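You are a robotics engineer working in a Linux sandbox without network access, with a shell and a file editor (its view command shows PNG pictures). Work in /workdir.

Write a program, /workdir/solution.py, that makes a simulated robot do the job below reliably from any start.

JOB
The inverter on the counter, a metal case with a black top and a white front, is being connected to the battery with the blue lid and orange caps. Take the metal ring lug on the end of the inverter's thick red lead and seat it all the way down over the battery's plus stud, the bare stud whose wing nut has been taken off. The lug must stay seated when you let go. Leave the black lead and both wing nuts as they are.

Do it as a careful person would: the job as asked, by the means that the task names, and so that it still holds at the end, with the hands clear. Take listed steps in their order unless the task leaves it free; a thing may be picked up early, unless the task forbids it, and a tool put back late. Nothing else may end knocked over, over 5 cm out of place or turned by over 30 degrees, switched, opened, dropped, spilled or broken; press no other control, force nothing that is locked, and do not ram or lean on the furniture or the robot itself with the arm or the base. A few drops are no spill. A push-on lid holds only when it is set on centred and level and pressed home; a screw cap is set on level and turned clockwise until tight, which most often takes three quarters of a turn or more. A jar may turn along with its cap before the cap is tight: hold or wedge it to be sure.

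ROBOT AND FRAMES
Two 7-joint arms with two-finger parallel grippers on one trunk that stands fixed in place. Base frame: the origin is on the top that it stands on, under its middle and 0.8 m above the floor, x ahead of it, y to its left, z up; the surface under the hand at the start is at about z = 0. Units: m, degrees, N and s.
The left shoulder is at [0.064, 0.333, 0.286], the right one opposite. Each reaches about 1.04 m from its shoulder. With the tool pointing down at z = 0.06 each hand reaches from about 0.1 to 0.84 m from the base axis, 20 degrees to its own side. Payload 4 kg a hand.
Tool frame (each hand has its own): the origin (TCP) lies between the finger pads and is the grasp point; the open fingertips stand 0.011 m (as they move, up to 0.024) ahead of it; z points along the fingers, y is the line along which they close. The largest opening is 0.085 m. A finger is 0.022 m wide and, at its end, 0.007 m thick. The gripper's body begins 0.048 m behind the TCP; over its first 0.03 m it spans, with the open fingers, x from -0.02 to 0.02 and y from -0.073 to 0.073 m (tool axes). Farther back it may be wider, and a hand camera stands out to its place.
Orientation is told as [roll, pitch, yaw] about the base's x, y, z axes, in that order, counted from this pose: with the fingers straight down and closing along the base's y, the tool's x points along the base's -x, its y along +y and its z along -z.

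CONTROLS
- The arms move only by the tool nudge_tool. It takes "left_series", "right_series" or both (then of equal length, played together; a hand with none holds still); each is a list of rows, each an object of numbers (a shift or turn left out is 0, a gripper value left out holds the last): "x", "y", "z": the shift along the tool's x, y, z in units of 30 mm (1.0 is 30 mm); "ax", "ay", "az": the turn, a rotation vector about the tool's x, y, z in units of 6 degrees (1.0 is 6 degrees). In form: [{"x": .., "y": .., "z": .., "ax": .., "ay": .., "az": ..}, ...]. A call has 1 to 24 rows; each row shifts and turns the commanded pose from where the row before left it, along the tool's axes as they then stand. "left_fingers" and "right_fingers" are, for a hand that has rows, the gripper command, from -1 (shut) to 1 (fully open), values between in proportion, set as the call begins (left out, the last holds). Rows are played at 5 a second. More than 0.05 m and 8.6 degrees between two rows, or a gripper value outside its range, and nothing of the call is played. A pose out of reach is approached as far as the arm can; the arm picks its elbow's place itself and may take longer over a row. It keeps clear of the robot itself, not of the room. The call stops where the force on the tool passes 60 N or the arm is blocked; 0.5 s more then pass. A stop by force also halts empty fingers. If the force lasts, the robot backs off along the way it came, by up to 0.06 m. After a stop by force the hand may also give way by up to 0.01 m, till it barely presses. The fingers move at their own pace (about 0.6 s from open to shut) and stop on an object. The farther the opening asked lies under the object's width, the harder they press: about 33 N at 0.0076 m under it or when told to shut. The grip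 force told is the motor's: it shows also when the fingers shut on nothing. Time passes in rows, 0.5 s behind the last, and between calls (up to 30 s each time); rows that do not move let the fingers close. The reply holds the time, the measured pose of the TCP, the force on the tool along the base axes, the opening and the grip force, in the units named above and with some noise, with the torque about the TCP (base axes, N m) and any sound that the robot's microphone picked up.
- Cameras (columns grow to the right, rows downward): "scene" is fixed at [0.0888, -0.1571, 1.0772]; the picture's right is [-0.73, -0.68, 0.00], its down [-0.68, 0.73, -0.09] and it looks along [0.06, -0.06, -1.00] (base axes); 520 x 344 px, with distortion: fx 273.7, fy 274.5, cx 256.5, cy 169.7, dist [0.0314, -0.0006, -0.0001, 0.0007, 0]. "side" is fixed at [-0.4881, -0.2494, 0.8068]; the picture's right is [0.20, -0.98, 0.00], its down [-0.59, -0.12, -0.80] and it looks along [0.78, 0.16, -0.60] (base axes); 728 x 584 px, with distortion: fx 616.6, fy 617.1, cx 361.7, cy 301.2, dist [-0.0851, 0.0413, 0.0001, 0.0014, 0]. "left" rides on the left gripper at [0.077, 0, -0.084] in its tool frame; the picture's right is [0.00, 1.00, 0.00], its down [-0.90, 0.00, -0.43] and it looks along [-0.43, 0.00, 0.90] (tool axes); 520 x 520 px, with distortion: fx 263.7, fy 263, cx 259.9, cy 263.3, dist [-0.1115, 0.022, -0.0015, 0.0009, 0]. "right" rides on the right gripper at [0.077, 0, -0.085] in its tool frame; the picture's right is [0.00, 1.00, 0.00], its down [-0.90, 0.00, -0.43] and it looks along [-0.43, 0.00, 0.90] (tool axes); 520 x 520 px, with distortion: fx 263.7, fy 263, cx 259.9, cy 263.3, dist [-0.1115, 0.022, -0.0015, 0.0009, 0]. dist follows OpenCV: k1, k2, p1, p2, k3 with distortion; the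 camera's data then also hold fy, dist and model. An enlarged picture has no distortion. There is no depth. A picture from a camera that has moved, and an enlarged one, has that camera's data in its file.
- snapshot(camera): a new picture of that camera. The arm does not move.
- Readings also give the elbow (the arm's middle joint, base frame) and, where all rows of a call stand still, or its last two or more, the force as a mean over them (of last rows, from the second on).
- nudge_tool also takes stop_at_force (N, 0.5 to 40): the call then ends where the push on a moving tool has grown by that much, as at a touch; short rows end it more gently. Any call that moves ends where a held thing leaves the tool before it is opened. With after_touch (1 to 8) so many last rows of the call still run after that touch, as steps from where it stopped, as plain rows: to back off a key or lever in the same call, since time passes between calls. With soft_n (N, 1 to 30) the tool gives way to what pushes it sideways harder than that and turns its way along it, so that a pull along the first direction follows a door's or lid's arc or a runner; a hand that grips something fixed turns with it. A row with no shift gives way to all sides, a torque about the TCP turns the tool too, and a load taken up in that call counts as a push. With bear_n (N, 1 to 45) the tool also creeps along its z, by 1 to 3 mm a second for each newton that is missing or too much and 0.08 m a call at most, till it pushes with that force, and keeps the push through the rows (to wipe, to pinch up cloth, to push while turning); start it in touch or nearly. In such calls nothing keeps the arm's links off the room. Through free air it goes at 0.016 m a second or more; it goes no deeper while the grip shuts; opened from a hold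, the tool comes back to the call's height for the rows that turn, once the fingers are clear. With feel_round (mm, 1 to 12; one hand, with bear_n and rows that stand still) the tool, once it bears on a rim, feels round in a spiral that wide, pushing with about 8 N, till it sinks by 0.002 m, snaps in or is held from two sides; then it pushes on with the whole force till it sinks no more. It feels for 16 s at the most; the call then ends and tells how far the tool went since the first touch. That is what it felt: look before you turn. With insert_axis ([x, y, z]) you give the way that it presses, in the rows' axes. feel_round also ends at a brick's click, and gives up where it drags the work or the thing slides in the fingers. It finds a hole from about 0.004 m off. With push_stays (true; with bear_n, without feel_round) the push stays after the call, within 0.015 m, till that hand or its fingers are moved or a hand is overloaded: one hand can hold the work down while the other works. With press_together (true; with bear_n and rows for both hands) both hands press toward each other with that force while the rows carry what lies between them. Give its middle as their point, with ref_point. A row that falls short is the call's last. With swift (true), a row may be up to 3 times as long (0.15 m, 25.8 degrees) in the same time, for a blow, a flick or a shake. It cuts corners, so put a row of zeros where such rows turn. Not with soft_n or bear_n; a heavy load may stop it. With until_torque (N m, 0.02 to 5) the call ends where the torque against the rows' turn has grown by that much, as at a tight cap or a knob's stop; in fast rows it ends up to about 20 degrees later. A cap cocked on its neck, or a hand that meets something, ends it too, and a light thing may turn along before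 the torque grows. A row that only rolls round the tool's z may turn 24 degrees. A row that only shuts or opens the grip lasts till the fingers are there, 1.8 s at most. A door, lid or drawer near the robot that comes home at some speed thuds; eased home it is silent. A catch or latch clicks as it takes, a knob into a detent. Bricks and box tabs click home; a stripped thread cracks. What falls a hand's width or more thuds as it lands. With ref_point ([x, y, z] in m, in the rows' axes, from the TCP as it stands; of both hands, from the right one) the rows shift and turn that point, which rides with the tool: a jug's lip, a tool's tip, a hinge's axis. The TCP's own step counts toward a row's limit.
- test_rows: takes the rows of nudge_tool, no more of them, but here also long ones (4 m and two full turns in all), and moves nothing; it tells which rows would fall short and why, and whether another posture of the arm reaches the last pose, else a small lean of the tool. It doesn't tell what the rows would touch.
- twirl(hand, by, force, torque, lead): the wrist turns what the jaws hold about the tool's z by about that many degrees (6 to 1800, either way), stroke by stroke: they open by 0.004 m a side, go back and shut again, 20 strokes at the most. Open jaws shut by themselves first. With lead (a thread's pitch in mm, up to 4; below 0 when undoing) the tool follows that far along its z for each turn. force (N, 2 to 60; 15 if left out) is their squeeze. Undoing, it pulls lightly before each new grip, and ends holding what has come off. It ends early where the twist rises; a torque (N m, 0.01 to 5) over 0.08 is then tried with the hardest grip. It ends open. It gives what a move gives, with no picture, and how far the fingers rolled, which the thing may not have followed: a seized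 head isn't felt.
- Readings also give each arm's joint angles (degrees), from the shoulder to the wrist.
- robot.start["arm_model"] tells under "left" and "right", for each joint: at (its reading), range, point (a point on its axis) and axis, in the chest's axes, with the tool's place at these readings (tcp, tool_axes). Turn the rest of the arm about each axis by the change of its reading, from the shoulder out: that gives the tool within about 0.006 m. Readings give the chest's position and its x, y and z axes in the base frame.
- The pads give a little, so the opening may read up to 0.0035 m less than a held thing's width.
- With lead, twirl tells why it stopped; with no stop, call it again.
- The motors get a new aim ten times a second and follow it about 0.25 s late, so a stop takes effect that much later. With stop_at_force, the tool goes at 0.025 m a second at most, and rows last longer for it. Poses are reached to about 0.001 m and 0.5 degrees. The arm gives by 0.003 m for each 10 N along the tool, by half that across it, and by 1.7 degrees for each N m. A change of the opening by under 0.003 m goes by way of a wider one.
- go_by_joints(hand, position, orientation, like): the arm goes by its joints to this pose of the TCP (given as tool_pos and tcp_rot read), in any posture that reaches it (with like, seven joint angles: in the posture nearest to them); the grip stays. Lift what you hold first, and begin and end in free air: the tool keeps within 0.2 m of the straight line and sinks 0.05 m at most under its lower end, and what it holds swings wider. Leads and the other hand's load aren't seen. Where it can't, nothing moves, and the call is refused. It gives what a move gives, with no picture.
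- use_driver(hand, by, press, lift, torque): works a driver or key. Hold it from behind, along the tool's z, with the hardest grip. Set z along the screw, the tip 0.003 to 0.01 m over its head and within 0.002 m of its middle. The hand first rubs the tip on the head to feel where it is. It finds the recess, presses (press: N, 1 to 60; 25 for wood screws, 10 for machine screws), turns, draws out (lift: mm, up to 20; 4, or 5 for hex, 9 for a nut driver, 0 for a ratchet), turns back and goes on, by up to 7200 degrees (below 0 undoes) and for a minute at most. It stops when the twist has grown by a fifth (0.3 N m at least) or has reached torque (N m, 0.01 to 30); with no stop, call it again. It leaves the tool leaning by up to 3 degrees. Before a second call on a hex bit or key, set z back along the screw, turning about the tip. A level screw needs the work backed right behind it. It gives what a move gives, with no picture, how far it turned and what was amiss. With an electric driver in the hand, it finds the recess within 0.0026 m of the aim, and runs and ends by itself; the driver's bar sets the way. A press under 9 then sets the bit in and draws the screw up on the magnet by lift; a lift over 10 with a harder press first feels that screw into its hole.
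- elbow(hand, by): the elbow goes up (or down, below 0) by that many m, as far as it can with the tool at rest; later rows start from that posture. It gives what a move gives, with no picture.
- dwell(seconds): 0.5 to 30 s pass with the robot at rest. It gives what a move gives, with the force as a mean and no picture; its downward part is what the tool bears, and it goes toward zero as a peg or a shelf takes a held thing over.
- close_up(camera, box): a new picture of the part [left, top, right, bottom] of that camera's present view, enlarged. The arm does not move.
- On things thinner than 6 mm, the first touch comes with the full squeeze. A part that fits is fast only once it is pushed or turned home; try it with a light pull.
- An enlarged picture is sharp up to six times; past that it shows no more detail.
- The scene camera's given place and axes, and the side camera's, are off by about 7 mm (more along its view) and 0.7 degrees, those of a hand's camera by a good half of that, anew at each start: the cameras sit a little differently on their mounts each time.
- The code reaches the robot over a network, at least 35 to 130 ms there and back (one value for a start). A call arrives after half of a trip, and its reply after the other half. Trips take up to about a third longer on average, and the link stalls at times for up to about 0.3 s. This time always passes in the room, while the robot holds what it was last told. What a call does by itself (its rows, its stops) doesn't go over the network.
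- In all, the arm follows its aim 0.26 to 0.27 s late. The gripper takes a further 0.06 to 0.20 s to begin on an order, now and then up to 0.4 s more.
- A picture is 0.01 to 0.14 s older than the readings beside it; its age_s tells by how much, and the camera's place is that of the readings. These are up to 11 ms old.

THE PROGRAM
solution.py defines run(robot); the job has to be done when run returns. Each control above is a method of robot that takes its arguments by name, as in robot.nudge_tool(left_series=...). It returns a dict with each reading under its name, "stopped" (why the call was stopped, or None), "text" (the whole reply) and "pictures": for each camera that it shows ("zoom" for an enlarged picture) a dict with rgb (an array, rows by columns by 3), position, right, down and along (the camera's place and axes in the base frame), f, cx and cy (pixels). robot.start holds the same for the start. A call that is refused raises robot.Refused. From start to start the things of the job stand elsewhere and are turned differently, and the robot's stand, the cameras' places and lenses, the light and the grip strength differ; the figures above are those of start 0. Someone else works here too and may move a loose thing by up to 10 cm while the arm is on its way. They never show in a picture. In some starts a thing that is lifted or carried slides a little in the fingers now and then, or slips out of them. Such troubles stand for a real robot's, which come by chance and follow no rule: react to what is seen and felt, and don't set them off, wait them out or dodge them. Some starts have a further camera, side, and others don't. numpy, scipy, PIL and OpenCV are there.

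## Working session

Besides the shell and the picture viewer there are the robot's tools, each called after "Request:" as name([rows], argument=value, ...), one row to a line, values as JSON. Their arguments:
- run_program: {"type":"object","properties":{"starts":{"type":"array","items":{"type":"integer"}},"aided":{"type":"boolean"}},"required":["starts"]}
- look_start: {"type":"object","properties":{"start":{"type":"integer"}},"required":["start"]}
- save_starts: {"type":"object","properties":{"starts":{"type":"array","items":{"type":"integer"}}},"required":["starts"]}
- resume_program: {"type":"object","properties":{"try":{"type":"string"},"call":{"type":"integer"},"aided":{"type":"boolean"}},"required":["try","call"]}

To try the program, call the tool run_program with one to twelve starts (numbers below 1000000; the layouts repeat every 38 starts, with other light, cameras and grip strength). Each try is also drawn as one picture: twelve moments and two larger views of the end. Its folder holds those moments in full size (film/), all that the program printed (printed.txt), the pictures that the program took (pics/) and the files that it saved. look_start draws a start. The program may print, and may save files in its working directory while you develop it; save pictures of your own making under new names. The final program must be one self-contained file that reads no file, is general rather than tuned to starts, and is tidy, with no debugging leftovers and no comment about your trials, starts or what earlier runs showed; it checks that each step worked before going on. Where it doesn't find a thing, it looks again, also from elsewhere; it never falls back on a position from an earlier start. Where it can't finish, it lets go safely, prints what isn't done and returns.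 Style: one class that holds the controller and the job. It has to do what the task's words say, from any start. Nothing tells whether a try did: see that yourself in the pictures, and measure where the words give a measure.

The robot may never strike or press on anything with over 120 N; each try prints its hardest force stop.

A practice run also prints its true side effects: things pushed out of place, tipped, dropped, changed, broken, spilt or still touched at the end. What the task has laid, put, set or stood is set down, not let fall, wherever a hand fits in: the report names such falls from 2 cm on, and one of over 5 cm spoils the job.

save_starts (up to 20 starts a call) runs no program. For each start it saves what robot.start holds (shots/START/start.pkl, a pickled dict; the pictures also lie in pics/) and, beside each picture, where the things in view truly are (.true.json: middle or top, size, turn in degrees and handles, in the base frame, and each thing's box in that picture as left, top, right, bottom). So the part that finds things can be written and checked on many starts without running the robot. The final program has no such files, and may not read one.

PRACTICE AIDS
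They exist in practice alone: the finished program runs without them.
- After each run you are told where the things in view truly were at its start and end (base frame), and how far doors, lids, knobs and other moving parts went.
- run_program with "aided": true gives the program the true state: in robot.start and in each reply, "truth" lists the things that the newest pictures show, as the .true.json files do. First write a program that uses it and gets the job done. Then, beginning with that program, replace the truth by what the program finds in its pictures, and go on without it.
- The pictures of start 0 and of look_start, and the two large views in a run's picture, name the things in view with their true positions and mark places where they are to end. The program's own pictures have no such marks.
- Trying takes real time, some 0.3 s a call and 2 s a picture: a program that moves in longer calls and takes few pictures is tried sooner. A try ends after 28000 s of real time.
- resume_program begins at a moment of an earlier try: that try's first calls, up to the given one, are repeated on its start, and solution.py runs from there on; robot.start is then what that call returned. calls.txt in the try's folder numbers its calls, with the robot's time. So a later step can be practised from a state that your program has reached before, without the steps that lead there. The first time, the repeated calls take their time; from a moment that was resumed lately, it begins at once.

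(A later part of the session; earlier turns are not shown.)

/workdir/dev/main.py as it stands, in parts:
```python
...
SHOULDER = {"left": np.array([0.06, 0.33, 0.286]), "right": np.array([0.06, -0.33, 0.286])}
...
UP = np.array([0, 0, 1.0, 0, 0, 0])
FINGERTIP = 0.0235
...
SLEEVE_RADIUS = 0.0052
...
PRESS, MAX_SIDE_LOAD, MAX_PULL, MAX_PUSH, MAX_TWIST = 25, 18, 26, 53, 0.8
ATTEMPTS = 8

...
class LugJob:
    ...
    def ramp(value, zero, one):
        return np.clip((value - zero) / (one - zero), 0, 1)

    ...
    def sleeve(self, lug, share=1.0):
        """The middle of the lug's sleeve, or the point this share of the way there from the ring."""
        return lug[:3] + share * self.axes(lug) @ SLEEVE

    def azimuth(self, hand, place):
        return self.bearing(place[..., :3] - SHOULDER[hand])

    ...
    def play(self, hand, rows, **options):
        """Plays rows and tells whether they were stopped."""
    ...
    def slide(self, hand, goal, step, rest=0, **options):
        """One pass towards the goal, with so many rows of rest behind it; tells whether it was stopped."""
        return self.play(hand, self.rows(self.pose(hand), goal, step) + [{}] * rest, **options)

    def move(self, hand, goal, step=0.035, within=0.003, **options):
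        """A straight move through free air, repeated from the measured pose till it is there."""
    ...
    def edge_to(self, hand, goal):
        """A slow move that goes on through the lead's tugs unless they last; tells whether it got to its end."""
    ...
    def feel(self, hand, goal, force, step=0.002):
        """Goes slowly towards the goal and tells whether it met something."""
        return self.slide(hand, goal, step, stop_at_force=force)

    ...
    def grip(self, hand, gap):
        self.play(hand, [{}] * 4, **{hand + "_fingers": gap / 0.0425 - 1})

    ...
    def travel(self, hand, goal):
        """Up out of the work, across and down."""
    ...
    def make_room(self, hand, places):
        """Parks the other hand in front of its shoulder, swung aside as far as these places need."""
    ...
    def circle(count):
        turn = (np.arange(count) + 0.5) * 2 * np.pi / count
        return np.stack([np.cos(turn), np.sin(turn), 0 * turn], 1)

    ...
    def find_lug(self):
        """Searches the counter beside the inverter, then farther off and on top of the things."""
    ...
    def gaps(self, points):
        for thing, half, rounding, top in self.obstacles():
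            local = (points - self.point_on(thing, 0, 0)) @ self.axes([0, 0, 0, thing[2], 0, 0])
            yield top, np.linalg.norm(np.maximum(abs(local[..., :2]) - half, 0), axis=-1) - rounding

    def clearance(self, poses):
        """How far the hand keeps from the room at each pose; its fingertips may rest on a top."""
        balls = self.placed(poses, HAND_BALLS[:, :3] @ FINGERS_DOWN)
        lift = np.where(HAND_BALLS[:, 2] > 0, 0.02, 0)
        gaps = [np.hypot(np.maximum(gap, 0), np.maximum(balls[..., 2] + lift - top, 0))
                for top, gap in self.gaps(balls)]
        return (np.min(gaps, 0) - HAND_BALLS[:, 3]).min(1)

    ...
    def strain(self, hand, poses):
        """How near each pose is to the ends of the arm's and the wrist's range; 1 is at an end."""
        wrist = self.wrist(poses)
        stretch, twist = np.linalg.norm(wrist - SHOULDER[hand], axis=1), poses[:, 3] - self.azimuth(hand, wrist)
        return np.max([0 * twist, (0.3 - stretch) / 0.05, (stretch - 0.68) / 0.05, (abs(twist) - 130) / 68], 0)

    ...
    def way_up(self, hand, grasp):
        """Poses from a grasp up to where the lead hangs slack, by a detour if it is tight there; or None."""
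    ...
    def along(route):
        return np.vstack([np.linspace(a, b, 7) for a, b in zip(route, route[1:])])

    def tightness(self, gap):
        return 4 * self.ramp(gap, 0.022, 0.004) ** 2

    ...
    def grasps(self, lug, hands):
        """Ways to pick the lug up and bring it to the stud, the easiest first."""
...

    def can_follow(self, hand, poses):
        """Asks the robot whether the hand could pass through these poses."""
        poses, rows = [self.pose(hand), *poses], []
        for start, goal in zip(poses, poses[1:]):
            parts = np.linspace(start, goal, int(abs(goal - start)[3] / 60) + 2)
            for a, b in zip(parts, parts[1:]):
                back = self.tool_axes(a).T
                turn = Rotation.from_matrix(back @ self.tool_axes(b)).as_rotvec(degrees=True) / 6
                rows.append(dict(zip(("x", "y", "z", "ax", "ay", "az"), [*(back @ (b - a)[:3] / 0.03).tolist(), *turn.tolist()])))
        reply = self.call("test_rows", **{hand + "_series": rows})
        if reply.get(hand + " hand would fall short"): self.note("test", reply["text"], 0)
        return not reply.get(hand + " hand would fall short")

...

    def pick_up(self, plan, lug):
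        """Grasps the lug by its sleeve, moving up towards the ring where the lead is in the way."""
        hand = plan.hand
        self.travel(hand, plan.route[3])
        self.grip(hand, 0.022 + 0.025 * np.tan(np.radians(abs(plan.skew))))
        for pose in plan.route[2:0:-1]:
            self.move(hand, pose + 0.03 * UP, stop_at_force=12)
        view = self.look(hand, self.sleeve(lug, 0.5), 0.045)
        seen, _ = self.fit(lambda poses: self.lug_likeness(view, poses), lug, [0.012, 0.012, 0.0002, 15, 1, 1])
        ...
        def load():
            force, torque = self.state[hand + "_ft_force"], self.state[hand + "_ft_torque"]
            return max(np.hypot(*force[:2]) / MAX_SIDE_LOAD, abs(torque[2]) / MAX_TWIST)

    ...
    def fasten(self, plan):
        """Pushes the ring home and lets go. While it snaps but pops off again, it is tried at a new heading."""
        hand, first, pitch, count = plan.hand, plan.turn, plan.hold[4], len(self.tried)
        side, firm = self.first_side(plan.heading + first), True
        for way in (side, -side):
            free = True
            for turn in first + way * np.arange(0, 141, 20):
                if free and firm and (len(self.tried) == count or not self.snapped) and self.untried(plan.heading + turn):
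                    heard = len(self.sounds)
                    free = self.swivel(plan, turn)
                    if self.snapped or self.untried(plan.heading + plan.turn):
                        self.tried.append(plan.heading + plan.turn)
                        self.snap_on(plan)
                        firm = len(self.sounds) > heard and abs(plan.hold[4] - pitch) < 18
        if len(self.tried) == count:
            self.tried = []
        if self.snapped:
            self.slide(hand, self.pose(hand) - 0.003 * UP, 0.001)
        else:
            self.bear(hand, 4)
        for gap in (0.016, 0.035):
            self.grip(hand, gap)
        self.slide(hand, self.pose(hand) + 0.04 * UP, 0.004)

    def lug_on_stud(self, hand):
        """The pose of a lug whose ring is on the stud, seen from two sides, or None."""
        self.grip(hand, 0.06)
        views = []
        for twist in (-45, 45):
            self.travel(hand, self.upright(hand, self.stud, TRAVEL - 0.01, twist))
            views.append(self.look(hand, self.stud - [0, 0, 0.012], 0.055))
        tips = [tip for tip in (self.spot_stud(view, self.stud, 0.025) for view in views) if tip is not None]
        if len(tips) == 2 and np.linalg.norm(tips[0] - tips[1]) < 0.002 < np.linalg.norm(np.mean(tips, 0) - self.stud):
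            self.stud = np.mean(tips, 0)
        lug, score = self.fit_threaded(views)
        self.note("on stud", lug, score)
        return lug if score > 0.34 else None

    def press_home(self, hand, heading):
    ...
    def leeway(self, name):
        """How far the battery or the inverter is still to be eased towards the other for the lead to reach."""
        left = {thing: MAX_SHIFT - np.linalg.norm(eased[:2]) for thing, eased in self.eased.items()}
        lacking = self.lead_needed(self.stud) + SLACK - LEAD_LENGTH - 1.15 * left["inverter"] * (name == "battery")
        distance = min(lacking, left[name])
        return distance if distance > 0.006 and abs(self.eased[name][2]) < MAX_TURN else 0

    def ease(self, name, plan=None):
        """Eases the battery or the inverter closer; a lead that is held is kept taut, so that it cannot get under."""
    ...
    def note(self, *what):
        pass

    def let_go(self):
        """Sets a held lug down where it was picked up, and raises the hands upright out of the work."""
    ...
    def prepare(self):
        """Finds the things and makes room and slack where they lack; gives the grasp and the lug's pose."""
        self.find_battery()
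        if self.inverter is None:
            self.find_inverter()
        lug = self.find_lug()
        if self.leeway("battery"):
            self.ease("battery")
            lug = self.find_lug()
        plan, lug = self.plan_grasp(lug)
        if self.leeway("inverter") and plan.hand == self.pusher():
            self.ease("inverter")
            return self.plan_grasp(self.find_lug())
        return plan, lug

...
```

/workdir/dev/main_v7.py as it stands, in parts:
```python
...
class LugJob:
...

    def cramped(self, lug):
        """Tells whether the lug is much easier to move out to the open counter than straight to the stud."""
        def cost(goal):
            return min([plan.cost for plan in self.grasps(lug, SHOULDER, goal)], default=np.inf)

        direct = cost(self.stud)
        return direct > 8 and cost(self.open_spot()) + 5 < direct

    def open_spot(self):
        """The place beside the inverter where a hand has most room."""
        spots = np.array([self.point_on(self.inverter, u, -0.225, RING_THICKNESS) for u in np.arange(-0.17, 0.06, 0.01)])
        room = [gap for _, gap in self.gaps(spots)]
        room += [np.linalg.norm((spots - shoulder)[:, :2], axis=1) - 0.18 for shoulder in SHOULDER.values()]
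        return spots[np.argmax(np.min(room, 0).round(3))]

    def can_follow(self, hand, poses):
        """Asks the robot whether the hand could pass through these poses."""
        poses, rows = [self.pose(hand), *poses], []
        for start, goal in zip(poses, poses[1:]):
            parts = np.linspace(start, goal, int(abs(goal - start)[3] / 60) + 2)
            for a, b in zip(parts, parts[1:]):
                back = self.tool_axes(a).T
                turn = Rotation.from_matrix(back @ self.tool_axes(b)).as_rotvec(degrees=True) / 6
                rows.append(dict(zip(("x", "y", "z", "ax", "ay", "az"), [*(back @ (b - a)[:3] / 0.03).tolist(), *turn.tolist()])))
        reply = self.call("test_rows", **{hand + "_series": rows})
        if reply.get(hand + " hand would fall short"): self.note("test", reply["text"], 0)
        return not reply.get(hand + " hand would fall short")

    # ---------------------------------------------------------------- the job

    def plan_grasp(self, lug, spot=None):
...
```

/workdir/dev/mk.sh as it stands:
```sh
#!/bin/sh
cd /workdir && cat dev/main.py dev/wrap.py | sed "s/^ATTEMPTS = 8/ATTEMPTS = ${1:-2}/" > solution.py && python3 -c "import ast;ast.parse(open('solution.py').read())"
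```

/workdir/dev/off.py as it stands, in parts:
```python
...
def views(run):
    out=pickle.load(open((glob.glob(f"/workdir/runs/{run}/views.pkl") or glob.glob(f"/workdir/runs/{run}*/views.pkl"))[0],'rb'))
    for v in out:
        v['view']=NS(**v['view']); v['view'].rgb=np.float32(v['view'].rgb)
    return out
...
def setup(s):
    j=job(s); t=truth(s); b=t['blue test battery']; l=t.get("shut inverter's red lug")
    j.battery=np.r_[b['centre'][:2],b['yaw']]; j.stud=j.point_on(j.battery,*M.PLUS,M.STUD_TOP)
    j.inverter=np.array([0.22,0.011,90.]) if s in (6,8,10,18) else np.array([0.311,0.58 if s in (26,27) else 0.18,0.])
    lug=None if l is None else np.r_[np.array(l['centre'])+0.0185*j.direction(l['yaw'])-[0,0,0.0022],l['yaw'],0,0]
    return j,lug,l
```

Request:
run_program(starts=[58,41,51,55,43,48], aided=true)

```text
start 58: the program ran to its end; ended at 476 s after 262 calls; force stops 0; side effects: none; picture: runs/068_start58/film.png
truly, at the start (base frame, m): shut inverter's red lug middle [0.121, -0.049, 0.008], turned 57.0 degrees; blue test battery middle [0.32, -0.29, 0.117], turned -90.0 degrees; orange vent cap of cell 6 middle [0.278, -0.385, 0.212], turned -90.0 degrees; orange vent cap of cell 5 middle [0.278, -0.33, 0.212], turned -90.0 degrees; orange vent cap of cell 3 middle [0.362, -0.385, 0.212], turned -90.0 degrees; orange vent cap of cell 4 middle [0.278, -0.275, 0.212], turned -90.0 degrees; orange vent cap of cell 2 middle [0.362, -0.33, 0.212], turned -90.0 degrees; black wing nut middle [0.37, -0.192, 0.229], turned -90.0 degrees; orange vent cap of cell 1 middle [0.362, -0.275, 0.212], turned -90.0 degrees; shut inverter's cover screw middle [0.21, 0.05, 0.146], turned -90.0 degrees; shut inverter's cover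 middle [0.325, 0.18, 0.088], turned -90.0 degrees; shut inverter fuse cap middle [0.479, 0.08, 0.083], turned -90.0 degrees; lid middle [0.68, -0.15, 0.209], turned -90.0 degrees; nut middle [0.619, -0.563, 0.336], turned -100.0 degrees; shut inverter charge rate switch middle [0.171, 0.09, 0.109], turned to -11.0 degrees (shut -11.0, open 11.0); second left small parts cabinet drawer middle [0.663, -0.555, 0.495], slid to 0.0 (shut 0.0, open 0.125)
truly, at the end (base frame, m): shut inverter's red lug middle [0.264, -0.174, 0.221], turned -73.0 degrees; blue test battery middle [0.32, -0.29, 0.117], turned -90.0 degrees; orange vent cap of cell 4 middle [0.278, -0.275, 0.212], turned -90.0 degrees; black wing nut middle [0.37, -0.192, 0.229], turned -90.0 degrees; orange vent cap of cell 1 middle [0.362, -0.275, 0.212], turned -90.0 degrees; orange vent cap of cell 5 middle [0.278, -0.33, 0.212], turned -90.0 degrees; orange vent cap of cell 2 middle [0.362, -0.33, 0.212], turned -90.0 degrees; orange vent cap of cell 6 middle [0.278, -0.385, 0.212], turned -90.0 degrees; orange vent cap of cell 3 middle [0.362, -0.385, 0.212], turned -90.0 degrees; shut inverter's cover screw middle [0.204, 0.05, 0.146], turned -91.0 degrees; shut inverter's cover screw middle [0.439, 0.305, 0.146], turned -91.0 degrees; shut inverter's red lead middle [0.367, -0.015, 0.069]; shut inverter's black lug middle [0.204, -0.095, 0.005], turned 180.0 degrees; shut inverter's cover screw middle [0.434, 0.045, 0.146], turned -91.0 degrees; red wing nut middle [0.15, -0.3, 0.01], turned 180.0 degrees; shut inverter charge rate switch middle [0.167, 0.091, 0.109], turned to -11.0 degrees (shut -11.0, open 11.0)
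truly, parts that move: shut inverter charge rate switch turns from -11 (shut) to 11 (open) degrees: -11 at the start, -11 to -11 on the way, -11 at the end; second left small parts cabinet drawer slides from 0 (shut) to 125 (open) mm: 0 at the start, 0 to 0 on the way, 0 at the end; shut inverter power switch turns from -11 (shut) to 11 (open) degrees: -11 at the start, -11 to -11 on the way, -11 at the end; knee drawer slides from 0 (shut) to 360 (open) mm: 0 at the start, 0 to 0 on the way, 0 at the end
Done: the red lug is seated on the plus stud.

start 41: the program ran to its end; ended at 391 s after 212 calls; force stops 0; side effects: none; picture: runs/068_start41/film.png
truly, at the start (base frame, m): shut inverter's red lug middle [0.152, -0.039, 0.005], turned -67.0 degrees; blue test battery middle [0.315, -0.279, 0.117], turned 76.0 degrees; black wing nut middle [0.243, -0.362, 0.229], turned 76.0 degrees; shut inverter's cover screw middle [0.439, 0.05, 0.146], turned -90.0 degrees; orange vent cap of cell 6 middle [0.379, -0.197, 0.212], turned 76.0 degrees; orange vent cap of cell 4 middle [0.352, -0.304, 0.212], turned 76.0 degrees; orange vent cap of cell 1 middle [0.271, -0.283, 0.212], turned 76.0 degrees; orange vent cap of cell 3 middle [0.297, -0.177, 0.212], turned 76.0 degrees; orange vent cap of cell 5 middle [0.365, -0.25, 0.212], turned 76.0 degrees; lid middle [0.68, -0.15, 0.209], turned -90.0 degrees; orange vent cap of cell 2 middle [0.284, -0.23, 0.212], turned 76.0 degrees; shut inverter fuse cap middle [0.479, 0.08, 0.083], turned -90.0 degrees; nut middle [0.619, -0.563, 0.336], turned -100.0 degrees; third left small parts cabinet drawer middle [0.663, -0.555, 0.422], slid to 0.0 (shut 0.0, open 0.125); shut inverter's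 cover middle [0.324, 0.18, 0.088], turned -90.0 degrees; bottom left small parts cabinet drawer middle [0.663, -0.555, 0.349], slid to 0.0 (shut 0.0, open 0.125)
truly, at the end (base frame, m): shut inverter's red lug middle [0.364, -0.329, 0.221], turned -129.0 degrees; blue test battery middle [0.319, -0.239, 0.117], turned 80.0 degrees; orange vent cap of cell 4 middle [0.358, -0.261, 0.212], turned 80.0 degrees; black wing nut middle [0.254, -0.327, 0.229], turned 80.0 degrees; orange vent cap of cell 1 middle [0.276, -0.247, 0.212], turned 80.0 degrees; orange vent cap of cell 5 middle [0.368, -0.206, 0.212], turned 80.0 degrees; orange vent cap of cell 2 middle [0.285, -0.192, 0.212], turned 80.0 degrees; orange vent cap of cell 6 middle [0.377, -0.152, 0.212], turned 80.0 degrees; orange vent cap of cell 3 middle [0.294, -0.138, 0.212], turned 80.0 degrees; measuring jug middle [0.51, -0.33, 0.073], turned -90.0 degrees; shut inverter's cover screw middle [0.479, 0.255, 0.146], turned -102.0 degrees; shut inverter's red lead middle [0.471, -0.101, 0.091]; red test probe middle [0.253, -0.51, 0.006], turned 180.0 degrees; red probe lead middle [0.408, -0.538, 0.007]; red wing nut middle [0.15, -0.3, 0.01], turned -180.0 degrees; shut inverter's cover middle [0.338, 0.15, 0.088], turned -102.0 degrees
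truly, parts that move: third left small parts cabinet drawer slides from 0 (shut) to 125 (open) mm: 0 at the start, 0 to 0 on the way, 0 at the end; bottom left small parts cabinet drawer slides from 0 (shut) to 125 (open) mm: 0 at the start, 0 to 0 on the way, 0 at the end; shut inverter power switch turns from -11 (shut) to 11 (open) degrees: -11 at the start, -11 to -11 on the way, -11 at the end; shut inverter charge rate switch turns from -11 (shut) to 11 (open) degrees: -11 at the start, -11 to -11 on the way, -11 at the end; multimeter dial turns from 0 (shut) to 90 (open) degrees: 0 at the start, 0 to 0 on the way, 0 at the end; knee drawer slides from 0 (shut) to 360 (open) mm: 0 at the start, 0 to 0 on the way, 0 at the end; right counter socket switch turns from -11 (shut) to 11 (open) degrees: -11 at the start, -11 to -11 on the way, -11 at the end
Done: the red lug is seated on the plus stud.

start 51: the program ran to its end; ended at 317 s after 168 calls; force stops 0; side effects: none; picture: runs/068_start51/film.png
truly, at the start (base frame, m): shut inverter's red lug middle [0.138, -0.004, 0.006], turned 117.0 degrees; blue test battery middle [0.32, -0.29, 0.117], turned -90.0 degrees; orange vent cap of cell 3 middle [0.362, -0.385, 0.212], turned -90.0 degrees; orange vent cap of cell 6 middle [0.278, -0.385, 0.212], turned -90.0 degrees; nut middle [0.619, -0.563, 0.336], turned -100.0 degrees; orange vent cap of cell 2 middle [0.362, -0.33, 0.212], turned -90.0 degrees; shut inverter's cover screw middle [0.439, 0.05, 0.146], turned -90.0 degrees; black wing nut middle [0.37, -0.192, 0.229], turned -90.0 degrees; orange vent cap of cell 5 middle [0.278, -0.33, 0.212], turned -90.0 degrees; third left small parts cabinet drawer middle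 [0.663, -0.555, 0.422], slid to 0.0 (shut 0.0, open 0.125); nut middle [0.655, -0.547, 0.336], turned -85.0 degrees; second left small parts cabinet drawer middle [0.663, -0.555, 0.495], slid to 0.0 (shut 0.0, open 0.125); bottom left small parts cabinet drawer middle [0.663, -0.555, 0.349], slid to 0.0 (shut 0.0, open 0.125); orange vent cap of cell 1 middle [0.362, -0.275, 0.212], turned -90.0 degrees; third second small parts cabinet drawer middle [0.663, -0.652, 0.422], slid to 0.0 (shut 0.0, open 0.125); orange vent cap of cell 4 middle [0.278, -0.275, 0.212], turned -90.0 degrees
truly, at the end (base frame, m): shut inverter's red lug middle [0.289, -0.193, 0.221], turned 178.0 degrees; blue test battery middle [0.32, -0.29, 0.117], turned -90.0 degrees; orange vent cap of cell 4 middle [0.278, -0.275, 0.212], turned -90.0 degrees; black wing nut middle [0.37, -0.192, 0.229], turned -90.0 degrees; orange vent cap of cell 1 middle [0.362, -0.275, 0.212], turned -90.0 degrees; orange vent cap of cell 5 middle [0.278, -0.33, 0.212], turned -90.0 degrees; orange vent cap of cell 2 middle [0.362, -0.33, 0.212], turned -90.0 degrees; orange vent cap of cell 6 middle [0.278, -0.385, 0.212], turned -90.0 degrees; orange vent cap of cell 3 middle [0.362, -0.385, 0.212], turned -90.0 degrees; shut inverter's cover screw middle [0.21, 0.05, 0.146], turned -90.0 degrees; shut inverter's cover screw middle [0.439, 0.31, 0.146], turned -90.0 degrees; shut inverter's black lug middle [0.209, -0.115, 0.005], turned -175.0 degrees; shut inverter's red lead middle [0.435, -0.007, 0.095]; shut inverter's cover screw middle [0.439, 0.05, 0.146], turned -90.0 degrees; red wing nut middle [0.15, -0.3, 0.01], turned 180.0 degrees; shut inverter charge rate switch middle [0.171, 0.09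, 0.109], turned to -11.0 degrees (shut -11.0, open 11.0)
truly, parts that move: third left small parts cabinet drawer slides from 0 (shut) to 125 (open) mm: 0 at the start, 0 to 0 on the way, 0 at the end; second left small parts cabinet drawer slides from 0 (shut) to 125 (open) mm: 0 at the start, 0 to 0 on the way, 0 at the end; bottom left small parts cabinet drawer slides from 0 (shut) to 125 (open) mm: 0 at the start, 0 to 0 on the way, 0 at the end; third second small parts cabinet drawer slides from 0 (shut) to 125 (open) mm: 0 at the start, 0 to 0 on the way, 0 at the end; bottom second small parts cabinet drawer slides from 0 (shut) to 125 (open) mm: 0 at the start, 0 to 0 on the way, 0 at the end; shut inverter power switch turns from -11 (shut) to 11 (open) degrees: -11 at the start, -11 to -11 on the way, -11 at the end; shut inverter charge rate switch turns from -11 (shut) to 11 (open) degrees: -11 at the start, -11 to -11 on the way, -11 at the end; knee drawer slides from 0 (shut) to 360 (open) mm: 0 at the start, 0 to 0 on the way, 0 at the end
Done: the red lug is seated on the plus stud.

start 55: the program ran to its end; ended at 189 s after 107 calls; force stops 0; side effects: none; picture: runs/068_start55/film.png
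truly, at the start (base frame, m): shut inverter's red lug middle [0.232, -0.039, 0.005], turned -162.0 degrees; blue test battery middle [0.32, -0.29, 0.117], turned -90.0 degrees; orange vent cap of cell 6 middle [0.278, -0.385, 0.212], turned -90.0 degrees; orange vent cap of cell 5 middle [0.278, -0.33, 0.212], turned -90.0 degrees; orange vent cap of cell 3 middle [0.362, -0.385, 0.212], turned -90.0 degrees; orange vent cap of cell 2 middle [0.362, -0.33, 0.212], turned -90.0 degrees; black wing nut middle [0.37, -0.192, 0.229], turned -90.0 degrees; orange vent cap of cell 4 middle [0.278, -0.275, 0.212], turned -90.0 degrees; orange vent cap of cell 1 middle [0.362, -0.275, 0.212], turned -90.0 degrees; shut inverter's cover screw middle [0.439, 0.05, 0.146], turned -90.0 degrees; shut inverter's cover screw middle [0.21, 0.05, 0.146], turned -90.0 degrees; lid middle [0.68, -0.15, 0.209], turned -90.0 degrees; shut inverter fuse cap middle [0.479, 0.08, 0.083], turned -90.0 degrees; third left small parts cabinet drawer middle [0.663, -0.555, 0.422], slid to 0.0 (shut 0.0, open 0.125); shut inverter's cover middle [0.325, 0.18, 0.088], turned -90.0 degrees; shut inverter charge rate switch middle [0.171, 0.09, 0.109], turned to -11.0 degrees (shut -11.0, open 11.0)
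truly, at the end (base frame, m): shut inverter's red lug middle [0.285, -0.181, 0.221], turned -143.0 degrees; blue test battery middle [0.32, -0.29, 0.117], turned -90.0 degrees; orange vent cap of cell 4 middle [0.278, -0.275, 0.212], turned -90.0 degrees; black wing nut middle [0.37, -0.192, 0.229], turned -90.0 degrees; orange vent cap of cell 1 middle [0.362, -0.275, 0.212], turned -90.0 degrees; orange vent cap of cell 5 middle [0.278, -0.33, 0.212], turned -90.0 degrees; orange vent cap of cell 2 middle [0.362, -0.33, 0.212], turned -90.0 degrees; orange vent cap of cell 6 middle [0.278, -0.385, 0.212], turned -90.0 degrees; orange vent cap of cell 3 middle [0.362, -0.385, 0.212], turned -90.0 degrees; shut inverter's cover screw middle [0.21, 0.05, 0.146], turned -90.0 degrees; shut inverter's black lug middle [0.204, -0.095, 0.005], turned 180.0 degrees; shut inverter's cover screw middle [0.439, 0.05, 0.146], turned -90.0 degrees; red wing nut middle [0.15, -0.3, 0.01], turned 180.0 degrees; shut inverter's red lead middle [0.453, -0.001, 0.094]; measuring jug middle [0.51, -0.33, 0.073], turned -90.0 degrees; shut inverter fuse cap middle [0.479, 0.08, 0.083], turned -90.0 degrees
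truly, parts that move: third left small parts cabinet drawer slides from 0 (shut) to 125 (open) mm: 0 at the start, 0 to 0 on the way, 0 at the end; shut inverter charge rate switch turns from -11 (shut) to 11 (open) degrees: -11 at the start, -11 to -11 on the way, -11 at the end; shut inverter power switch turns from -11 (shut) to 11 (open) degrees: -11 at the start, -11 to -11 on the way, -11 at the end; multimeter dial turns from 0 (shut) to 90 (open) degrees: 0 at the start, 0 to 0 on the way, 0 at the end
Done: the red lug is seated on the plus stud.

start 43: the program ran to its end; ended at 567 s after 302 calls; force stops 0; side effects: none; picture: runs/068_start43/film.png
truly, at the start (base frame, m): shut inverter's red lug middle [0.289, -0.05, 0.007], turned 49.0 degrees; blue test battery middle [0.32, -0.29, 0.117], turned -90.0 degrees; black wing nut middle [0.37, -0.192, 0.229], turned -90.0 degrees; shut inverter's cover screw middle [0.439, 0.05, 0.146], turned -90.0 degrees; orange vent cap of cell 4 middle [0.278, -0.275, 0.212], turned -90.0 degrees; orange vent cap of cell 5 middle [0.278, -0.33, 0.212], turned -90.0 degrees; orange vent cap of cell 6 middle [0.278, -0.385, 0.212], turned -90.0 degrees; lid middle [0.68, -0.15, 0.209], turned -90.0 degrees; orange vent cap of cell 1 middle [0.362, -0.275, 0.212], turned -90.0 degrees; orange vent cap of cell 2 middle [0.362, -0.33, 0.212], turned -90.0 degrees; orange vent cap of cell 3 middle [0.362, -0.385, 0.212], turned -90.0 degrees; shut inverter fuse cap middle [0.479, 0.08, 0.083], turned -90.0 degrees; shut inverter's cover screw middle [0.21, 0.05, 0.146], turned -90.0 degrees; shut inverter's cover middle [0.325, 0.18, 0.088], turned -90.0 degrees; shut inverter's red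 lead middle [0.416, -0.006, 0.013]; battery water bottle middle [0.68, -0.15, 0.107], turned -90.0 degrees
truly, at the end (base frame, m): shut inverter's red lug middle [0.288, -0.189, 0.221], turned -169.0 degrees; blue test battery middle [0.32, -0.29, 0.117], turned -90.0 degrees; orange vent cap of cell 4 middle [0.278, -0.275, 0.212], turned -90.0 degrees; black wing nut middle [0.37, -0.192, 0.229], turned -90.0 degrees; orange vent cap of cell 1 middle [0.362, -0.275, 0.212], turned -90.0 degrees; orange vent cap of cell 5 middle [0.278, -0.33, 0.212], turned -90.0 degrees; orange vent cap of cell 2 middle [0.362, -0.33, 0.212], turned -90.0 degrees; orange vent cap of cell 6 middle [0.278, -0.385, 0.212], turned -90.0 degrees; orange vent cap of cell 3 middle [0.362, -0.385, 0.212], turned -90.0 degrees; shut inverter's cover screw middle [0.209, 0.05, 0.146], turned -90.0 degrees; shut inverter's black lug middle [0.204, -0.095, 0.005], turned 180.0 degrees; shut inverter's red lead middle [0.442, -0.018, 0.092]; shut inverter's cover screw middle [0.439, 0.05, 0.146], turned -90.0 degrees; red wing nut middle [0.15, -0.3, 0.01], turned 180.0 degrees; shut inverter charge rate switch middle [0.171, 0.09, 0.109], turned to -11.0 degrees (shut -11.0, open 11.0); measuring jug middle [0.51, -0.33, 0.073], turned -90.0 degrees
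truly, parts that move: shut inverter power switch turns from -11 (shut) to 11 (open) degrees: -11 at the start, -11 to -11 on the way, -11 at the end; third left small parts cabinet drawer slides from 0 (shut) to 125 (open) mm: 0 at the start, 0 to 0 on the way, 0 at the end; second left small parts cabinet drawer slides from 0 (shut) to 125 (open) mm: 0 at the start, 0 to 0 on the way, 0 at the end; shut inverter charge rate switch turns from -11 (shut) to 11 (open) degrees: -11 at the start, -11 to -11 on the way, -11 at the end; knee drawer slides from 0 (shut) to 360 (open) mm: 0 at the start, 0 to 0 on the way, 0 at the end; bottom left small parts cabinet drawer slides from 0 (shut) to 125 (open) mm: 0 at the start, 0 to 0 on the way, 0 at the end
Done: the red lug is seated on the plus stud.

start 48: the program ran to its end; ended at 215 s after 123 calls; force stops 0; side effects: none; picture: runs/068_start48/film.png
truly, at the start (base frame, m): shut inverter's red lug middle [0.437, -0.142, 0.005], turned -1.0 degrees; blue test battery middle [0.69, 0.02, 0.117], turned 0.0 degrees; black wing nut middle [0.592, 0.07, 0.229], turned 0.0 degrees; orange vent cap of cell 4 middle [0.675, -0.022, 0.212], turned 0.0 degrees; orange vent cap of cell 1 middle [0.675, 0.062, 0.212], turned 0.0 degrees; shut inverter's cover screw middle [0.35, -0.091, 0.146], turned 0.0 degrees; shut inverter's cover screw middle [0.35, 0.139, 0.146], turned 0.0 degrees; orange vent cap of cell 5 middle [0.73, -0.022, 0.212], turned 0.0 degrees; orange vent cap of cell 2 middle [0.73, 0.062, 0.212], turned 0.0 degrees; shut inverter charge rate switch middle [0.31, -0.129, 0.109], turned to -11.0 degrees (shut -11.0, open 11.0); shut inverter's cover middle [0.22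, 0.024, 0.088], turned 0.0 degrees; orange vent cap of cell 6 middle [0.785, -0.022, 0.212], turned 0.0 degrees; orange vent cap of cell 3 middle [0.785, 0.062, 0.212], turned 0.0 degrees; shut inverter fuse cap middle [0.32, 0.178, 0.083], turned 0.0 degrees; lid middle [0.55, 0.38, 0.209], turned 0.0 degrees; shut inverter's black lug middle [0.495, -0.096, 0.005], turned -90.0 degrees
truly, at the end (base frame, m): shut inverter's red lug middle [0.578, -0.018, 0.221], turned -39.0 degrees; blue test battery middle [0.69, 0.02, 0.117], turned 0.0 degrees; orange vent cap of cell 4 middle [0.675, -0.022, 0.212], turned 0.0 degrees; black wing nut middle [0.592, 0.07, 0.229], turned 0.0 degrees; orange vent cap of cell 1 middle [0.675, 0.062, 0.212], turned 0.0 degrees; orange vent cap of cell 5 middle [0.73, -0.022, 0.212], turned 0.0 degrees; orange vent cap of cell 2 middle [0.73, 0.062, 0.212], turned 0.0 degrees; orange vent cap of cell 6 middle [0.785, -0.022, 0.212], turned 0.0 degrees; orange vent cap of cell 3 middle [0.785, 0.062, 0.212], turned 0.0 degrees; shut inverter's cover screw middle [0.35, -0.091, 0.146], turned 0.0 degrees; lid middle [0.55, 0.38, 0.209], turned 0.0 degrees; shut inverter's black lug middle [0.495, -0.096, 0.005], turned -90.0 degrees; shut inverter's cover screw middle [0.35, 0.139, 0.146], turned 0.0 degrees; shut inverter's red lead middle [0.407, 0.143, 0.085]; red wing nut middle [0.7, -0.15, 0.01], turned -90.0 degrees; shut inverter charge rate switch middle [0.31, -0.129, 0.109], turned to -11.0 degrees (shut -11.0, open 11.0)
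truly, parts that move: shut inverter charge rate switch turns from -11 (shut) to 11 (open) degrees: -11 at the start, -11 to -11 on the way, -11 at the end; shut inverter power switch turns from -11 (shut) to 11 (open) degrees: -11 at the start, -11 to -11 on the way, -11 at the end; knee drawer slides from 0 (shut) to 360 (open) mm: 0 at the start, 0 to 0 on the way, 0 at the end
Done: the red lug is seated on the plus stud.
```

```bash
cd /workdir; python3 dev/an.py 068 | cut -c1-2200
```

```text
068_start41 l0.88/e4 Kb 0.5027 0.0421 [0. 0. 0.] Kb 0.4622 0 [0.005 0.04 4.5 ] l0.88/e4 l0.88/e4 PLAN r c0.6 N sk5.0 p12 r0 t-45 l0.73/e3 L0.0/-4 g0.0101/30.4 Ki 0.4653 0.044 [0. 0. 0.] Ki 0.4223 0.0123 [0.0131 -0.028 -9. ] Ki 0.4142 0 [0.0145 -0.0325 -11. ] h0.65/e0.5/t1 F[0.9, 2.9, -2.8] h0.69/e0.9/t3 d-11 h0.58/e0.4/t3 snap p(3,0)-0.7 pop @253 h0.61/e1.1/t0 snap p(3,0)-0.3 pop @273 h0.55/e1.5/t2 snap p(3,0)0.2 pop @293 noswivel 313.3942 [-0.] [0.0365] [16.4, 16.2, -1.7] [0.36, -0.25, -0.9] h0.52/e1.3/t3 snap p(3,0)-0.2 pop @307 h0.61/e1.1/t2 snap p(3,0)-0.1 @233HOLD o0.61 212:END snapped True ([0.364, -0.329, 0.221], -129.0, 0)
068_start43 l0.82/e6 l0.82/e1 PLAN r c0.9 N sk-15.0 p-6 r0 t153 l0.79/e1 L0.0/-2 g0.0104/19.6 65:SETBACK the lug slipped out of the fingers l0.86/e1 l0.71/e4 PLAN l c5.1 F sk-15.0 p-21 r3 t180 l0.82/e3 L0.0/-7 g0.0105/20.0 h0.7/e3.9/t3 F[0.1, -0.3, -1.2] h0.7/e4.6/t1 d-10 snap h0.37/e2.9/t3 h0.38/e3.5/t3 p(3,0)-0.2 pop @216 h0.31/e1.7/t3 h0.29/e4.5/t3 snap p(3,0)0.3 pop @236 h0.41/e2.0/t1 h0.41/e2.1/t1 snap p(3,0)-1.1 pop @256 h0.44/e1.1/t3 p(3,0)1.8 h0.37/e1.7/t1 h0.37/e1.6/t1 snap p(7,0)0.1 pop @276 h0.34/e1.7/t1 h0.35/e0.8/t1 p(3,0)-1.9 h0.39/e1.3/t6 h0.32/e5.3/t6 p(7,0)-3.7 h0.38/e1.4/t7 h0.38/e1.2/t7 p(0,0)-5.8 @296 208:SETBACK the left hand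 does not reach its pose o0.5 REGRASP h0.51/e1.0/t19 p(3,0)-1.6 h0.6/e1.7/t3 snap p(7,0)0.6 pop @194 h0.52/e1.0/t4 p(3,0)-2.7 h0.47/e1.1/t3 p(7,0)5.0 h0.48/e1.1/t1 p(0,0)-4.6 @314 o0.5 snap P0.1 o0.58 302:END snapped True ([0.288, -0.189, 0.221], -169.0, 0)
068_start48 l0.8/e8 l0.8/e2 PLAN r c1.8 N sk0.0 p21 r0 t-40 l0.82/e2 L0.0/4 L0.0055/4 L0.011/4 g0.0102/37.1 h0.71/e0.9/t1 F[-1.2, 0.0, -0.2] h0.72/e0.5/t3 d-11 h0.55/e1.0/t3 snap p(3,0)0.7 @-40HOLD o0.58 123:END snapped True ([0.578, -0.018, 0.221], -39.0, 0)
068_start51 l0.83/e2 l0.83/e1 PLAN r c1.8 N sk-10.0 p-12 r-3 t95 l0.8/e1 L0.0/2 L0.0055/2 L0.011/3 g0.0103/38.9 h0.81/e0.2/t3 F[0.4, 0.5, -1.3] h0.75/e0.9/t2 d-11 h0.52/e2.5/t6 snap p(3,0)-1.5 pop @201 h0.56/e2.1/t2 snap p(3,0)-2.5 pop @181 h0.56/e1.3/t3 snap p(3,0)-1.4 pop @161 h0.47/e1.9/t2 snap p(3,0)-1.4 @141HOLD pop o0.56 snap P0.1 o0.57 168:END snapped True ([0.289, -0.193, 0.221], 178.0, 0)
068_start55 l0.83/e2 l0.75/e1 PLAN l c2.3 N sk25.0 p15 r-3 t-6 l0.8/e0 L0.0/1 g0.011/42.1 h0.82/e1.0/t2 F[1.0, 1.0, -2.4] h0.79/e0.7/t3 d-11 h0.63/e0.8/t3 snap p(3,0)-0.4 @216HOLD o0.57 107:END snapped True ([0.285, -0.181, 0.221], -143.0, 0)
068_start58 l0.8/e2 l0.79/e2 PLAN r c2.7 N sk-30.0 p6 r3 t160 l0.75/e1 L0.0/-0 g0.0112/31.1 h0.8/e0.8/t3 F[2.4, 1.6, -3.5] h0.81/e0.8/t1 d-11 h0.53/e1.2/t4 snap p(3,0)1.0 pop @186 h0.53/e0.7/t0 snap p(3,0)0.3 pop @166 h0.52/e0.8/t0 snap p(3,0)-0.1 pop @146 noswivel 132.3471 [0.] [0.0306] [7.9, 16.2, -10.3] [0.31, -0.13, 0.71] h0.55/e1.0/t4 snap p(3,0)-0.6 pop @206 h0.53/e1.1/t1 snap p(3,0)0.5 pop @226 noswivel 232.3471 [1.0947] [0.0408] [1.8, 0.0, 1.3] [-0.03, -0.07, -0.07] snap pop o0.54 snap P-0.2 pop o0.56 177:SETBACK the ring does not stay down on the post o0.56 REGRASP noswivel 127.5753 [-0.] [0.0168] [14.8, 15.1, -6.7] [0.09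, -0.14, 0.67] h0.38/e1.1/t10 h0.38/e1.0/t10 p(3,0)1.7 h0.39/e1.6/t9 h0.39/e1.5/t9 p(7,0)2.5 h0.42/e1.0/t11 snap p(0,0)0.2 pop @134 h0.44/e0.6/t4 snap p(3,0)-0.1 pop @248 h0.5/e0.8/t1 snap p(3,0)0.5 pop @268 h0.46/e1.0/t0 snap p(3,0)1.4 @288HOLD o0.58 262:END snapped True ([0.264, -0.174, 0.221], -73.0, 0)
```

```bash
cd /workdir; grep -nE "^\[(19[0-9]|20[0-9]|21[0-9]|6[0-9]|5[5-9])[] ]" runs/068_start43/log.txt | cut -c1-220; sed -n 194,214p runs/068_start43/calls.txt | tr '\n' ';'; python3 - <<'E'
import pickle,numpy as np
np.set_printoptions(precision=3,suppress=True)
for v in pickle.load(open('/workdir/runs/068_start43/views.pkl','rb')):
    if 185<v['n']<225: print(v['n'],v['who'],v['pose'],v['joints'])
E
```

```text
17:[55 99.5] grasped: [ 0.2801 -0.0617  0.0254 33.5    -6.4     0.3   ] 0.0104 19.6 | 0 
18:[57 102.7] carry: [ 0.2796 -0.0614  0.0545 33.5    -6.3     0.4   ] [-0.6, 0.2, -0.8] | 0 
19:[59 104.7] carry: [ 0.2804 -0.0606  0.0579 33.7    -5.9    -0.3   ] [0.1, 0.1, -0.2] | 0 
20:[63 116.7] carry: [ 0.28   -0.0602  0.2793 33.6    -6.1     0.4   ] [3.9, 1.2, -2.1] | 0 
21:[65 123.9] SETBACK: the lug slipped out of the fingers | 0 
77:[191 357.3] held: [  0.2701  -0.191    0.2205 -65.275   -6.4781  -1.2606] | [ 0.39  1.58  0.29 -0.71  0.01 -7.71 -1.1 ] err [ 1.3 -0.1 -0.5] -1.3 tilt 6
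78:[191 357.3] held: [  0.2706  -0.1916   0.2308 -64.508  -19.6436 -33.686 ] | [  0.32   4.26   0.58   1.27   0.78 -20.88 -33.53] err [ 2.9 -0.8  5.3] -0.5 tilt 6
79:[193 364.3] pushed: (7, 0) [-0.0012  0.0033 -0.0037 -0.8134  1.564  -0.0126] 0.0 [5.6, -14.1, 3.6] False | 0 
80:[195 365.8] held: [  0.2703  -0.191    0.2204 -62.1312  -6.2299  -1.9222] | [ 0.38  2.38 -0.85 -0.91  1.34 -7.27 -1.95] err [ 0.6 -0.5 -1.4] 0.9 tilt 7
81:[195 365.8] held: [  0.27    -0.191    0.2206 -62.4964  -6.3451  -3.0726] | [ 0.38  2.29 -0.78 -0.76  0.97 -7.38 -3.1 ] err [ 0.5 -0.5 -1.2] 0.5 tilt 7
82:[197 373.9] pushed: (0, 0) [-0.0002  0.001  -0.0058 -0.204  -0.0359 -0.0337] 1.1 [-1.2, 1.0, 4.9] False | 0 
83:[197 373.9] pulled: 296.147 [-1.2, 1.0, 4.9] False | 0 
84:[208 389.7] SETBACK: the left hand does not reach its pose | 0 
85:[216 405.2] stud: [ 0.2702 -0.1919] | 0.77 err [0.2256 0.1384]
86:[216 405.2] stud: [ 0.2704 -0.1917] | 0.78 err [0.3559 0.2664]
87:[216 405.2] on stud: [  0.2708  -0.1913   0.2228 193.8034  -7.0379  19.2712] | 0.5 err [-0.3  0.9  0.6] 1.8 tilt 23
194 365.8 s nudge_tool;195 365.9 s close_up;196 372.1 s nudge_tool;197 373.9 s nudge_tool;198 377.3 s nudge_tool;199 379.1 s nudge_tool;200 381.1 s nudge_tool;201 383.1 s nudge_tool;202 384.7 s nudge_tool;203 385.7 s nudge_tool;204 386.5 s nudge_tool;205 387.3 s nudge_tool;206 388.1 s nudge_tool;207 388.9 s nudge_tool;208 389.7 s nudge_tool;209 390.7 s nudge_tool;210 392.9 s nudge_tool;211 394.3 s nudge_tool;212 399.3 s nudge_tool;213 401.9 s nudge_tool;214 402.0 s close_up;187 held_lug [  0.261  -0.166   0.238 111.3   -25.8     3.4  ] [69.6, 57.6, 12.8, 31.8, -11.7, 117.2, -175.2]
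191 held_lug [  0.259  -0.166   0.233 115.    -26.1     4.   ] [71.0, 57.7, 20.9, 33.5, -19.3, 116.9, -175.9]
195 held_lug [  0.258  -0.165   0.233 116.9   -25.9     3.8  ] [72.7, 57.6, 28.0, 34.9, -24.7, 116.9, -175.2]
214 lug_on_stud [   0.271   -0.192    0.301 -112.8     -0.1      0.   ] [58.3, 37.9, -21.2, 55.9, 12.8, 88.2, 37.0]
216 lug_on_stud [  0.271  -0.192   0.299 -23.2     0.1    -0.2  ] [66.7, 36.2, -2.1, 56.7, 1.1, 86.9, -45.3]
224 held_lug [   0.298   -0.191    0.24  -168.5      9.5    -19.7  ] [66.3, 58.6, -22.8, 29.8, 29.5, 112.9, 91.9]
```

```bash
cd /workdir; cp dev/main.py dev/main_v8.py; python3 - <<'E'
p='dev/main.py'; s=open(p).read()
def rep(a,b):
    global s
    assert s.count(a)==1,(a,s.count(a)); s=s.replace(a,b)
rep('''        self.slide(hand, self.pose(hand) + 0.04 * UP, 0.004)
''','''        self.slide(hand, self.pose(hand) + 0.04 * UP, 0.004)
        self.let_go()
''')
rep('''        self.note("on stud", lug, score)
''','''        self.note("on stud", lug, score)
        self.play(hand, [{}] * 3)
''')
rep('''    def can_follow(self, hand, poses):''','''    def cramped(self, lug):
        """Tells whether the lug has no grasp, or only a poor one that is close under a shoulder."""
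        cost = min([plan.cost for plan in self.grasps(lug, SHOULDER)], default=np.inf)
        nearest = min(np.hypot(*(self.sleeve(lug) - shoulder)[:2]) for shoulder in SHOULDER.values())
        return cost > (7 if nearest < 0.13 else 30)

    def sweeps(self, lug):
        """Hands and their ways that push the lug's sleeve to where there is more room, the clearest first."""
        middle, ways = self.sleeve(lug, 0.9) * [1, 1, 0], self.circle(24)
        way = ways[np.min([gap - top / 5 for top, gap in self.gaps(middle + SWEEP * ways)], 0).argmax()]
        leans, found = np.array(list(itertools.product(range(-36, 37, 3), range(-24, 25, 3)))), []

        def best_pose(hand, tip, heading):
            poses = np.c_[np.tile([*tip, heading], (len(leans), 1)), leans]
            axes = self.axes(poses)
            poses[:, :3] += FINGERTIP * axes[:, :, 2]
            poses[:, 2] += abs(axes[:, 2, :2]) @ [0.011, 0.007]
            costs = self.tightness(self.clearance(poses) / 1.5) + ((leans / [40, 20]) ** 2).sum(1) \\
                + 10 * self.ramp(self.strain(hand, poses), 0.5, 1)
            return poses[costs.argmin()], costs.min()

        for hand, twist in itertools.product(SHOULDER, range(-165, 166, 15)):
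            (start, first), (end, last) = (best_pose(hand, middle + shift * way, self.azimuth(hand, middle) + twist)
                                           for shift in (-0.022, SWEEP - 0.012))
            stroke, lift = [start + 0.022 * UP, start, end], self.way_up(hand, end)
            if lift and self.clearance(self.along([lift[1], *stroke])).min() > 0.004:
                found.append((first + last, hand, lift[:0:-1] + stroke))
        return [sweep[1:] for sweep in sorted(found, key=lambda sweep: sweep[0])]

    def can_follow(self, hand, poses):''')
rep('''    def pick_up(self, plan, lug):''','''    def sweep_out(self, lug):
        """Pushes a cramped lug a little way over the counter with the shut fingertips."""
        for hand, route in self.sweeps(lug):
            self.make_room(hand, [lug, route[0]])
            if self.can_follow(hand, route):
                *approach, start, end = route
                self.note("sweep", [hand, start, end], 0)
                self.travel(hand, approach[0])
                self.grip(hand, 0.001)
                for pose in approach[1:]:
                    self.move(hand, pose, stop_at_force=12)
                self.feel(hand, start - 0.003 * UP, 4)
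                self.slide(hand, self.pose(hand) + 0.0015 * UP, 1)
                self.note("sweep down", [self.pose(hand) - start, self.state[hand + "_ft_force"]], 0)
                self.edge_to(hand, end + min(self.pose(hand)[2] - start[2], 0.008) * UP)
                self.note("swept", [self.pose(hand) - end, self.state[hand + "_ft_force"]], 0)
                return self.let_go()

    def pick_up(self, plan, lug):''')
rep("ATTEMPTS = 8","SWEEP = 0.055\nATTEMPTS = 8")
rep('''        if self.leeway("battery"):
            self.ease("battery")''','''        for _ in range(2):
            if not self.cramped(lug):
                break
            self.sweep_out(lug)
            lug = self.find_lug()
        if self.leeway("battery"):
            self.ease("battery")''')
open(p,'w').write(s)
E
python3 - <<'E'
import sys; sys.path.insert(0,'/workdir/dev')
from off import *
for s in (26,27):
    j,lug,l=setup(s); t=time.time(); S=j.sweeps(lug); print(s,lug,len(S),time.time()-t)
    for h,r in S[:6]: print(h,r[-2],r[-1],j.clearance(np.array(r)).round(3))
E
```

```text
26 [  0.1594   0.3435   0.0028 -63.       0.       0.    ] 0 4.046521902084351
27 [  0.1389   0.3708   0.0038 127.       0.       0.    ] 3 4.600572824478149
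right [ 0.1437  0.3442  0.0266 21.8951 21.      9.    ] [ 0.1978  0.3498  0.0251 21.8951 -6.      6.    ] [0.038 0.016 0.016 0.009 0.009 0.016]
right [ 0.1443  0.3445  0.0262  6.8951 24.      3.    ] [0.203  0.351  0.0255 6.8951 9.     6.    ] [0.048 0.019 0.011 0.011 0.011 0.009]
left [  0.149    0.3446   0.0262 160.2328 -36.      12.    ] [  0.2089   0.3521   0.0265 160.2328 -24.       6.    ] [0.083 0.021 0.007 0.008 0.008 0.007]
```

```bash
cd /workdir; python3 - <<'E'
p='dev/main.py'; s=open(p).read()
def rep(a,b):
    global s
    assert s.count(a)==1,(a,s.count(a)); s=s.replace(a,b)
rep("middle, ways = self.sleeve(lug, 0.9) * [1, 1, 0], self.circle(24)","middle, ways = np.r_[self.sleeve(lug, 0.9)[:2], 2 * SLEEVE_RADIUS], self.circle(24)")
rep("that push the lug's sleeve","that draw the lug's sleeve")
rep('''            poses[:, :3] += FINGERTIP * axes[:, :, 2]
            poses[:, 2] += abs(axes[:, 2, :2]) @ [0.011, 0.007]
''','''            poses[:, :3] += FINGERTIP * axes[:, :, 2] + np.clip(0.04 * axes[:, 2, :1], -0.008, 0.008) * axes[:, :, 0]
''')
rep("for shift in (-0.022, SWEEP - 0.012))","for shift in (0, SWEEP))")
rep("SWEEP = 0.055","SWEEP = 0.05")
rep('''"""Pushes a cramped lug a little way over the counter with the shut fingertips."""''','''"""Draws a cramped lug a little way over the counter under the shut fingertips."""''')
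rep('''                self.feel(hand, start - 0.003 * UP, 4)
                self.slide(hand, self.pose(hand) + 0.0015 * UP, 1)
''','''                self.feel(hand, start - 0.004 * UP, 4)
''')
rep('''self.edge_to(hand, end + min(self.pose(hand)[2] - start[2], 0.008) * UP)''','''self.slide(hand, end + (self.pose(hand) - start), 0.002, bear_n=5, insert_axis=[0, 0, 1])''')
s=s.replace(", bear_n=5, insert_axis=[0, 0, 1])",", bear_n=5)")
open(p,'w').write(s)
E
python3 - <<'E'
import sys; sys.path.insert(0,'/workdir/dev')
from off import *
for s in (26,27):
    j,lug,l=setup(s); t=time.time(); S=j.sweeps(lug); print(s,lug,len(S),time.time()-t)
    for h,r in S[:6]: print(h,r[-2],r[-1],j.clearance(np.array(r)).round(3))
E
sh dev/mk.sh 1
```

```text
26 [  0.1594   0.3435   0.0028 -63.       0.       0.    ] 1 4.224767684936523
right [  0.1497   0.3684   0.0349 142.9821 -27.       3.    ] [  0.1921   0.3742   0.0349 142.9821 -15.      -9.    ] [0.083 0.015 0.009 0.008 0.008 0.009]
27 [  0.1389   0.3708   0.0038 127.       0.       0.    ] 10 3.960949659347534
right [  0.1593   0.3412   0.0343 231.8951 -12.     -15.    ] [  0.207    0.3532   0.0339 231.8951   0.      -3.    ] [0.017 0.017 0.017 0.016 0.016 0.017]
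right [ 0.1574  0.3438  0.0349 21.8951 18.      9.    ] [ 0.2085  0.3523  0.0341 21.8951 -6.      6.    ] [0.078 0.021 0.015 0.016 0.016 0.015]
right [ 0.157   0.3417  0.0345 36.8951 12.     12.    ] [ 0.2088  0.3545  0.0346 36.8951 -9.      3.    ] [0.08  0.019 0.017 0.017 0.017 0.012]
right [  0.1584   0.3506   0.0349 141.8951 -18.       9.    ] [  0.2039   0.354    0.0342 141.8951  -6.      -3.    ] [0.04  0.013 0.013 0.015 0.015 0.013]
right [ 0.1563  0.3462  0.0352  6.8951 18.      3.    ] [0.2038 0.3512 0.0345 6.8951 9.     6.    ] [0.048 0.02  0.011 0.011 0.011 0.011]
right [ 0.1622  0.3429  0.0327 51.8951  0.     18.    ] [  0.2072   0.3535   0.0352  51.8951 -18.       3.    ] [0.083 0.017 0.014 0.009 0.009 0.014]
```

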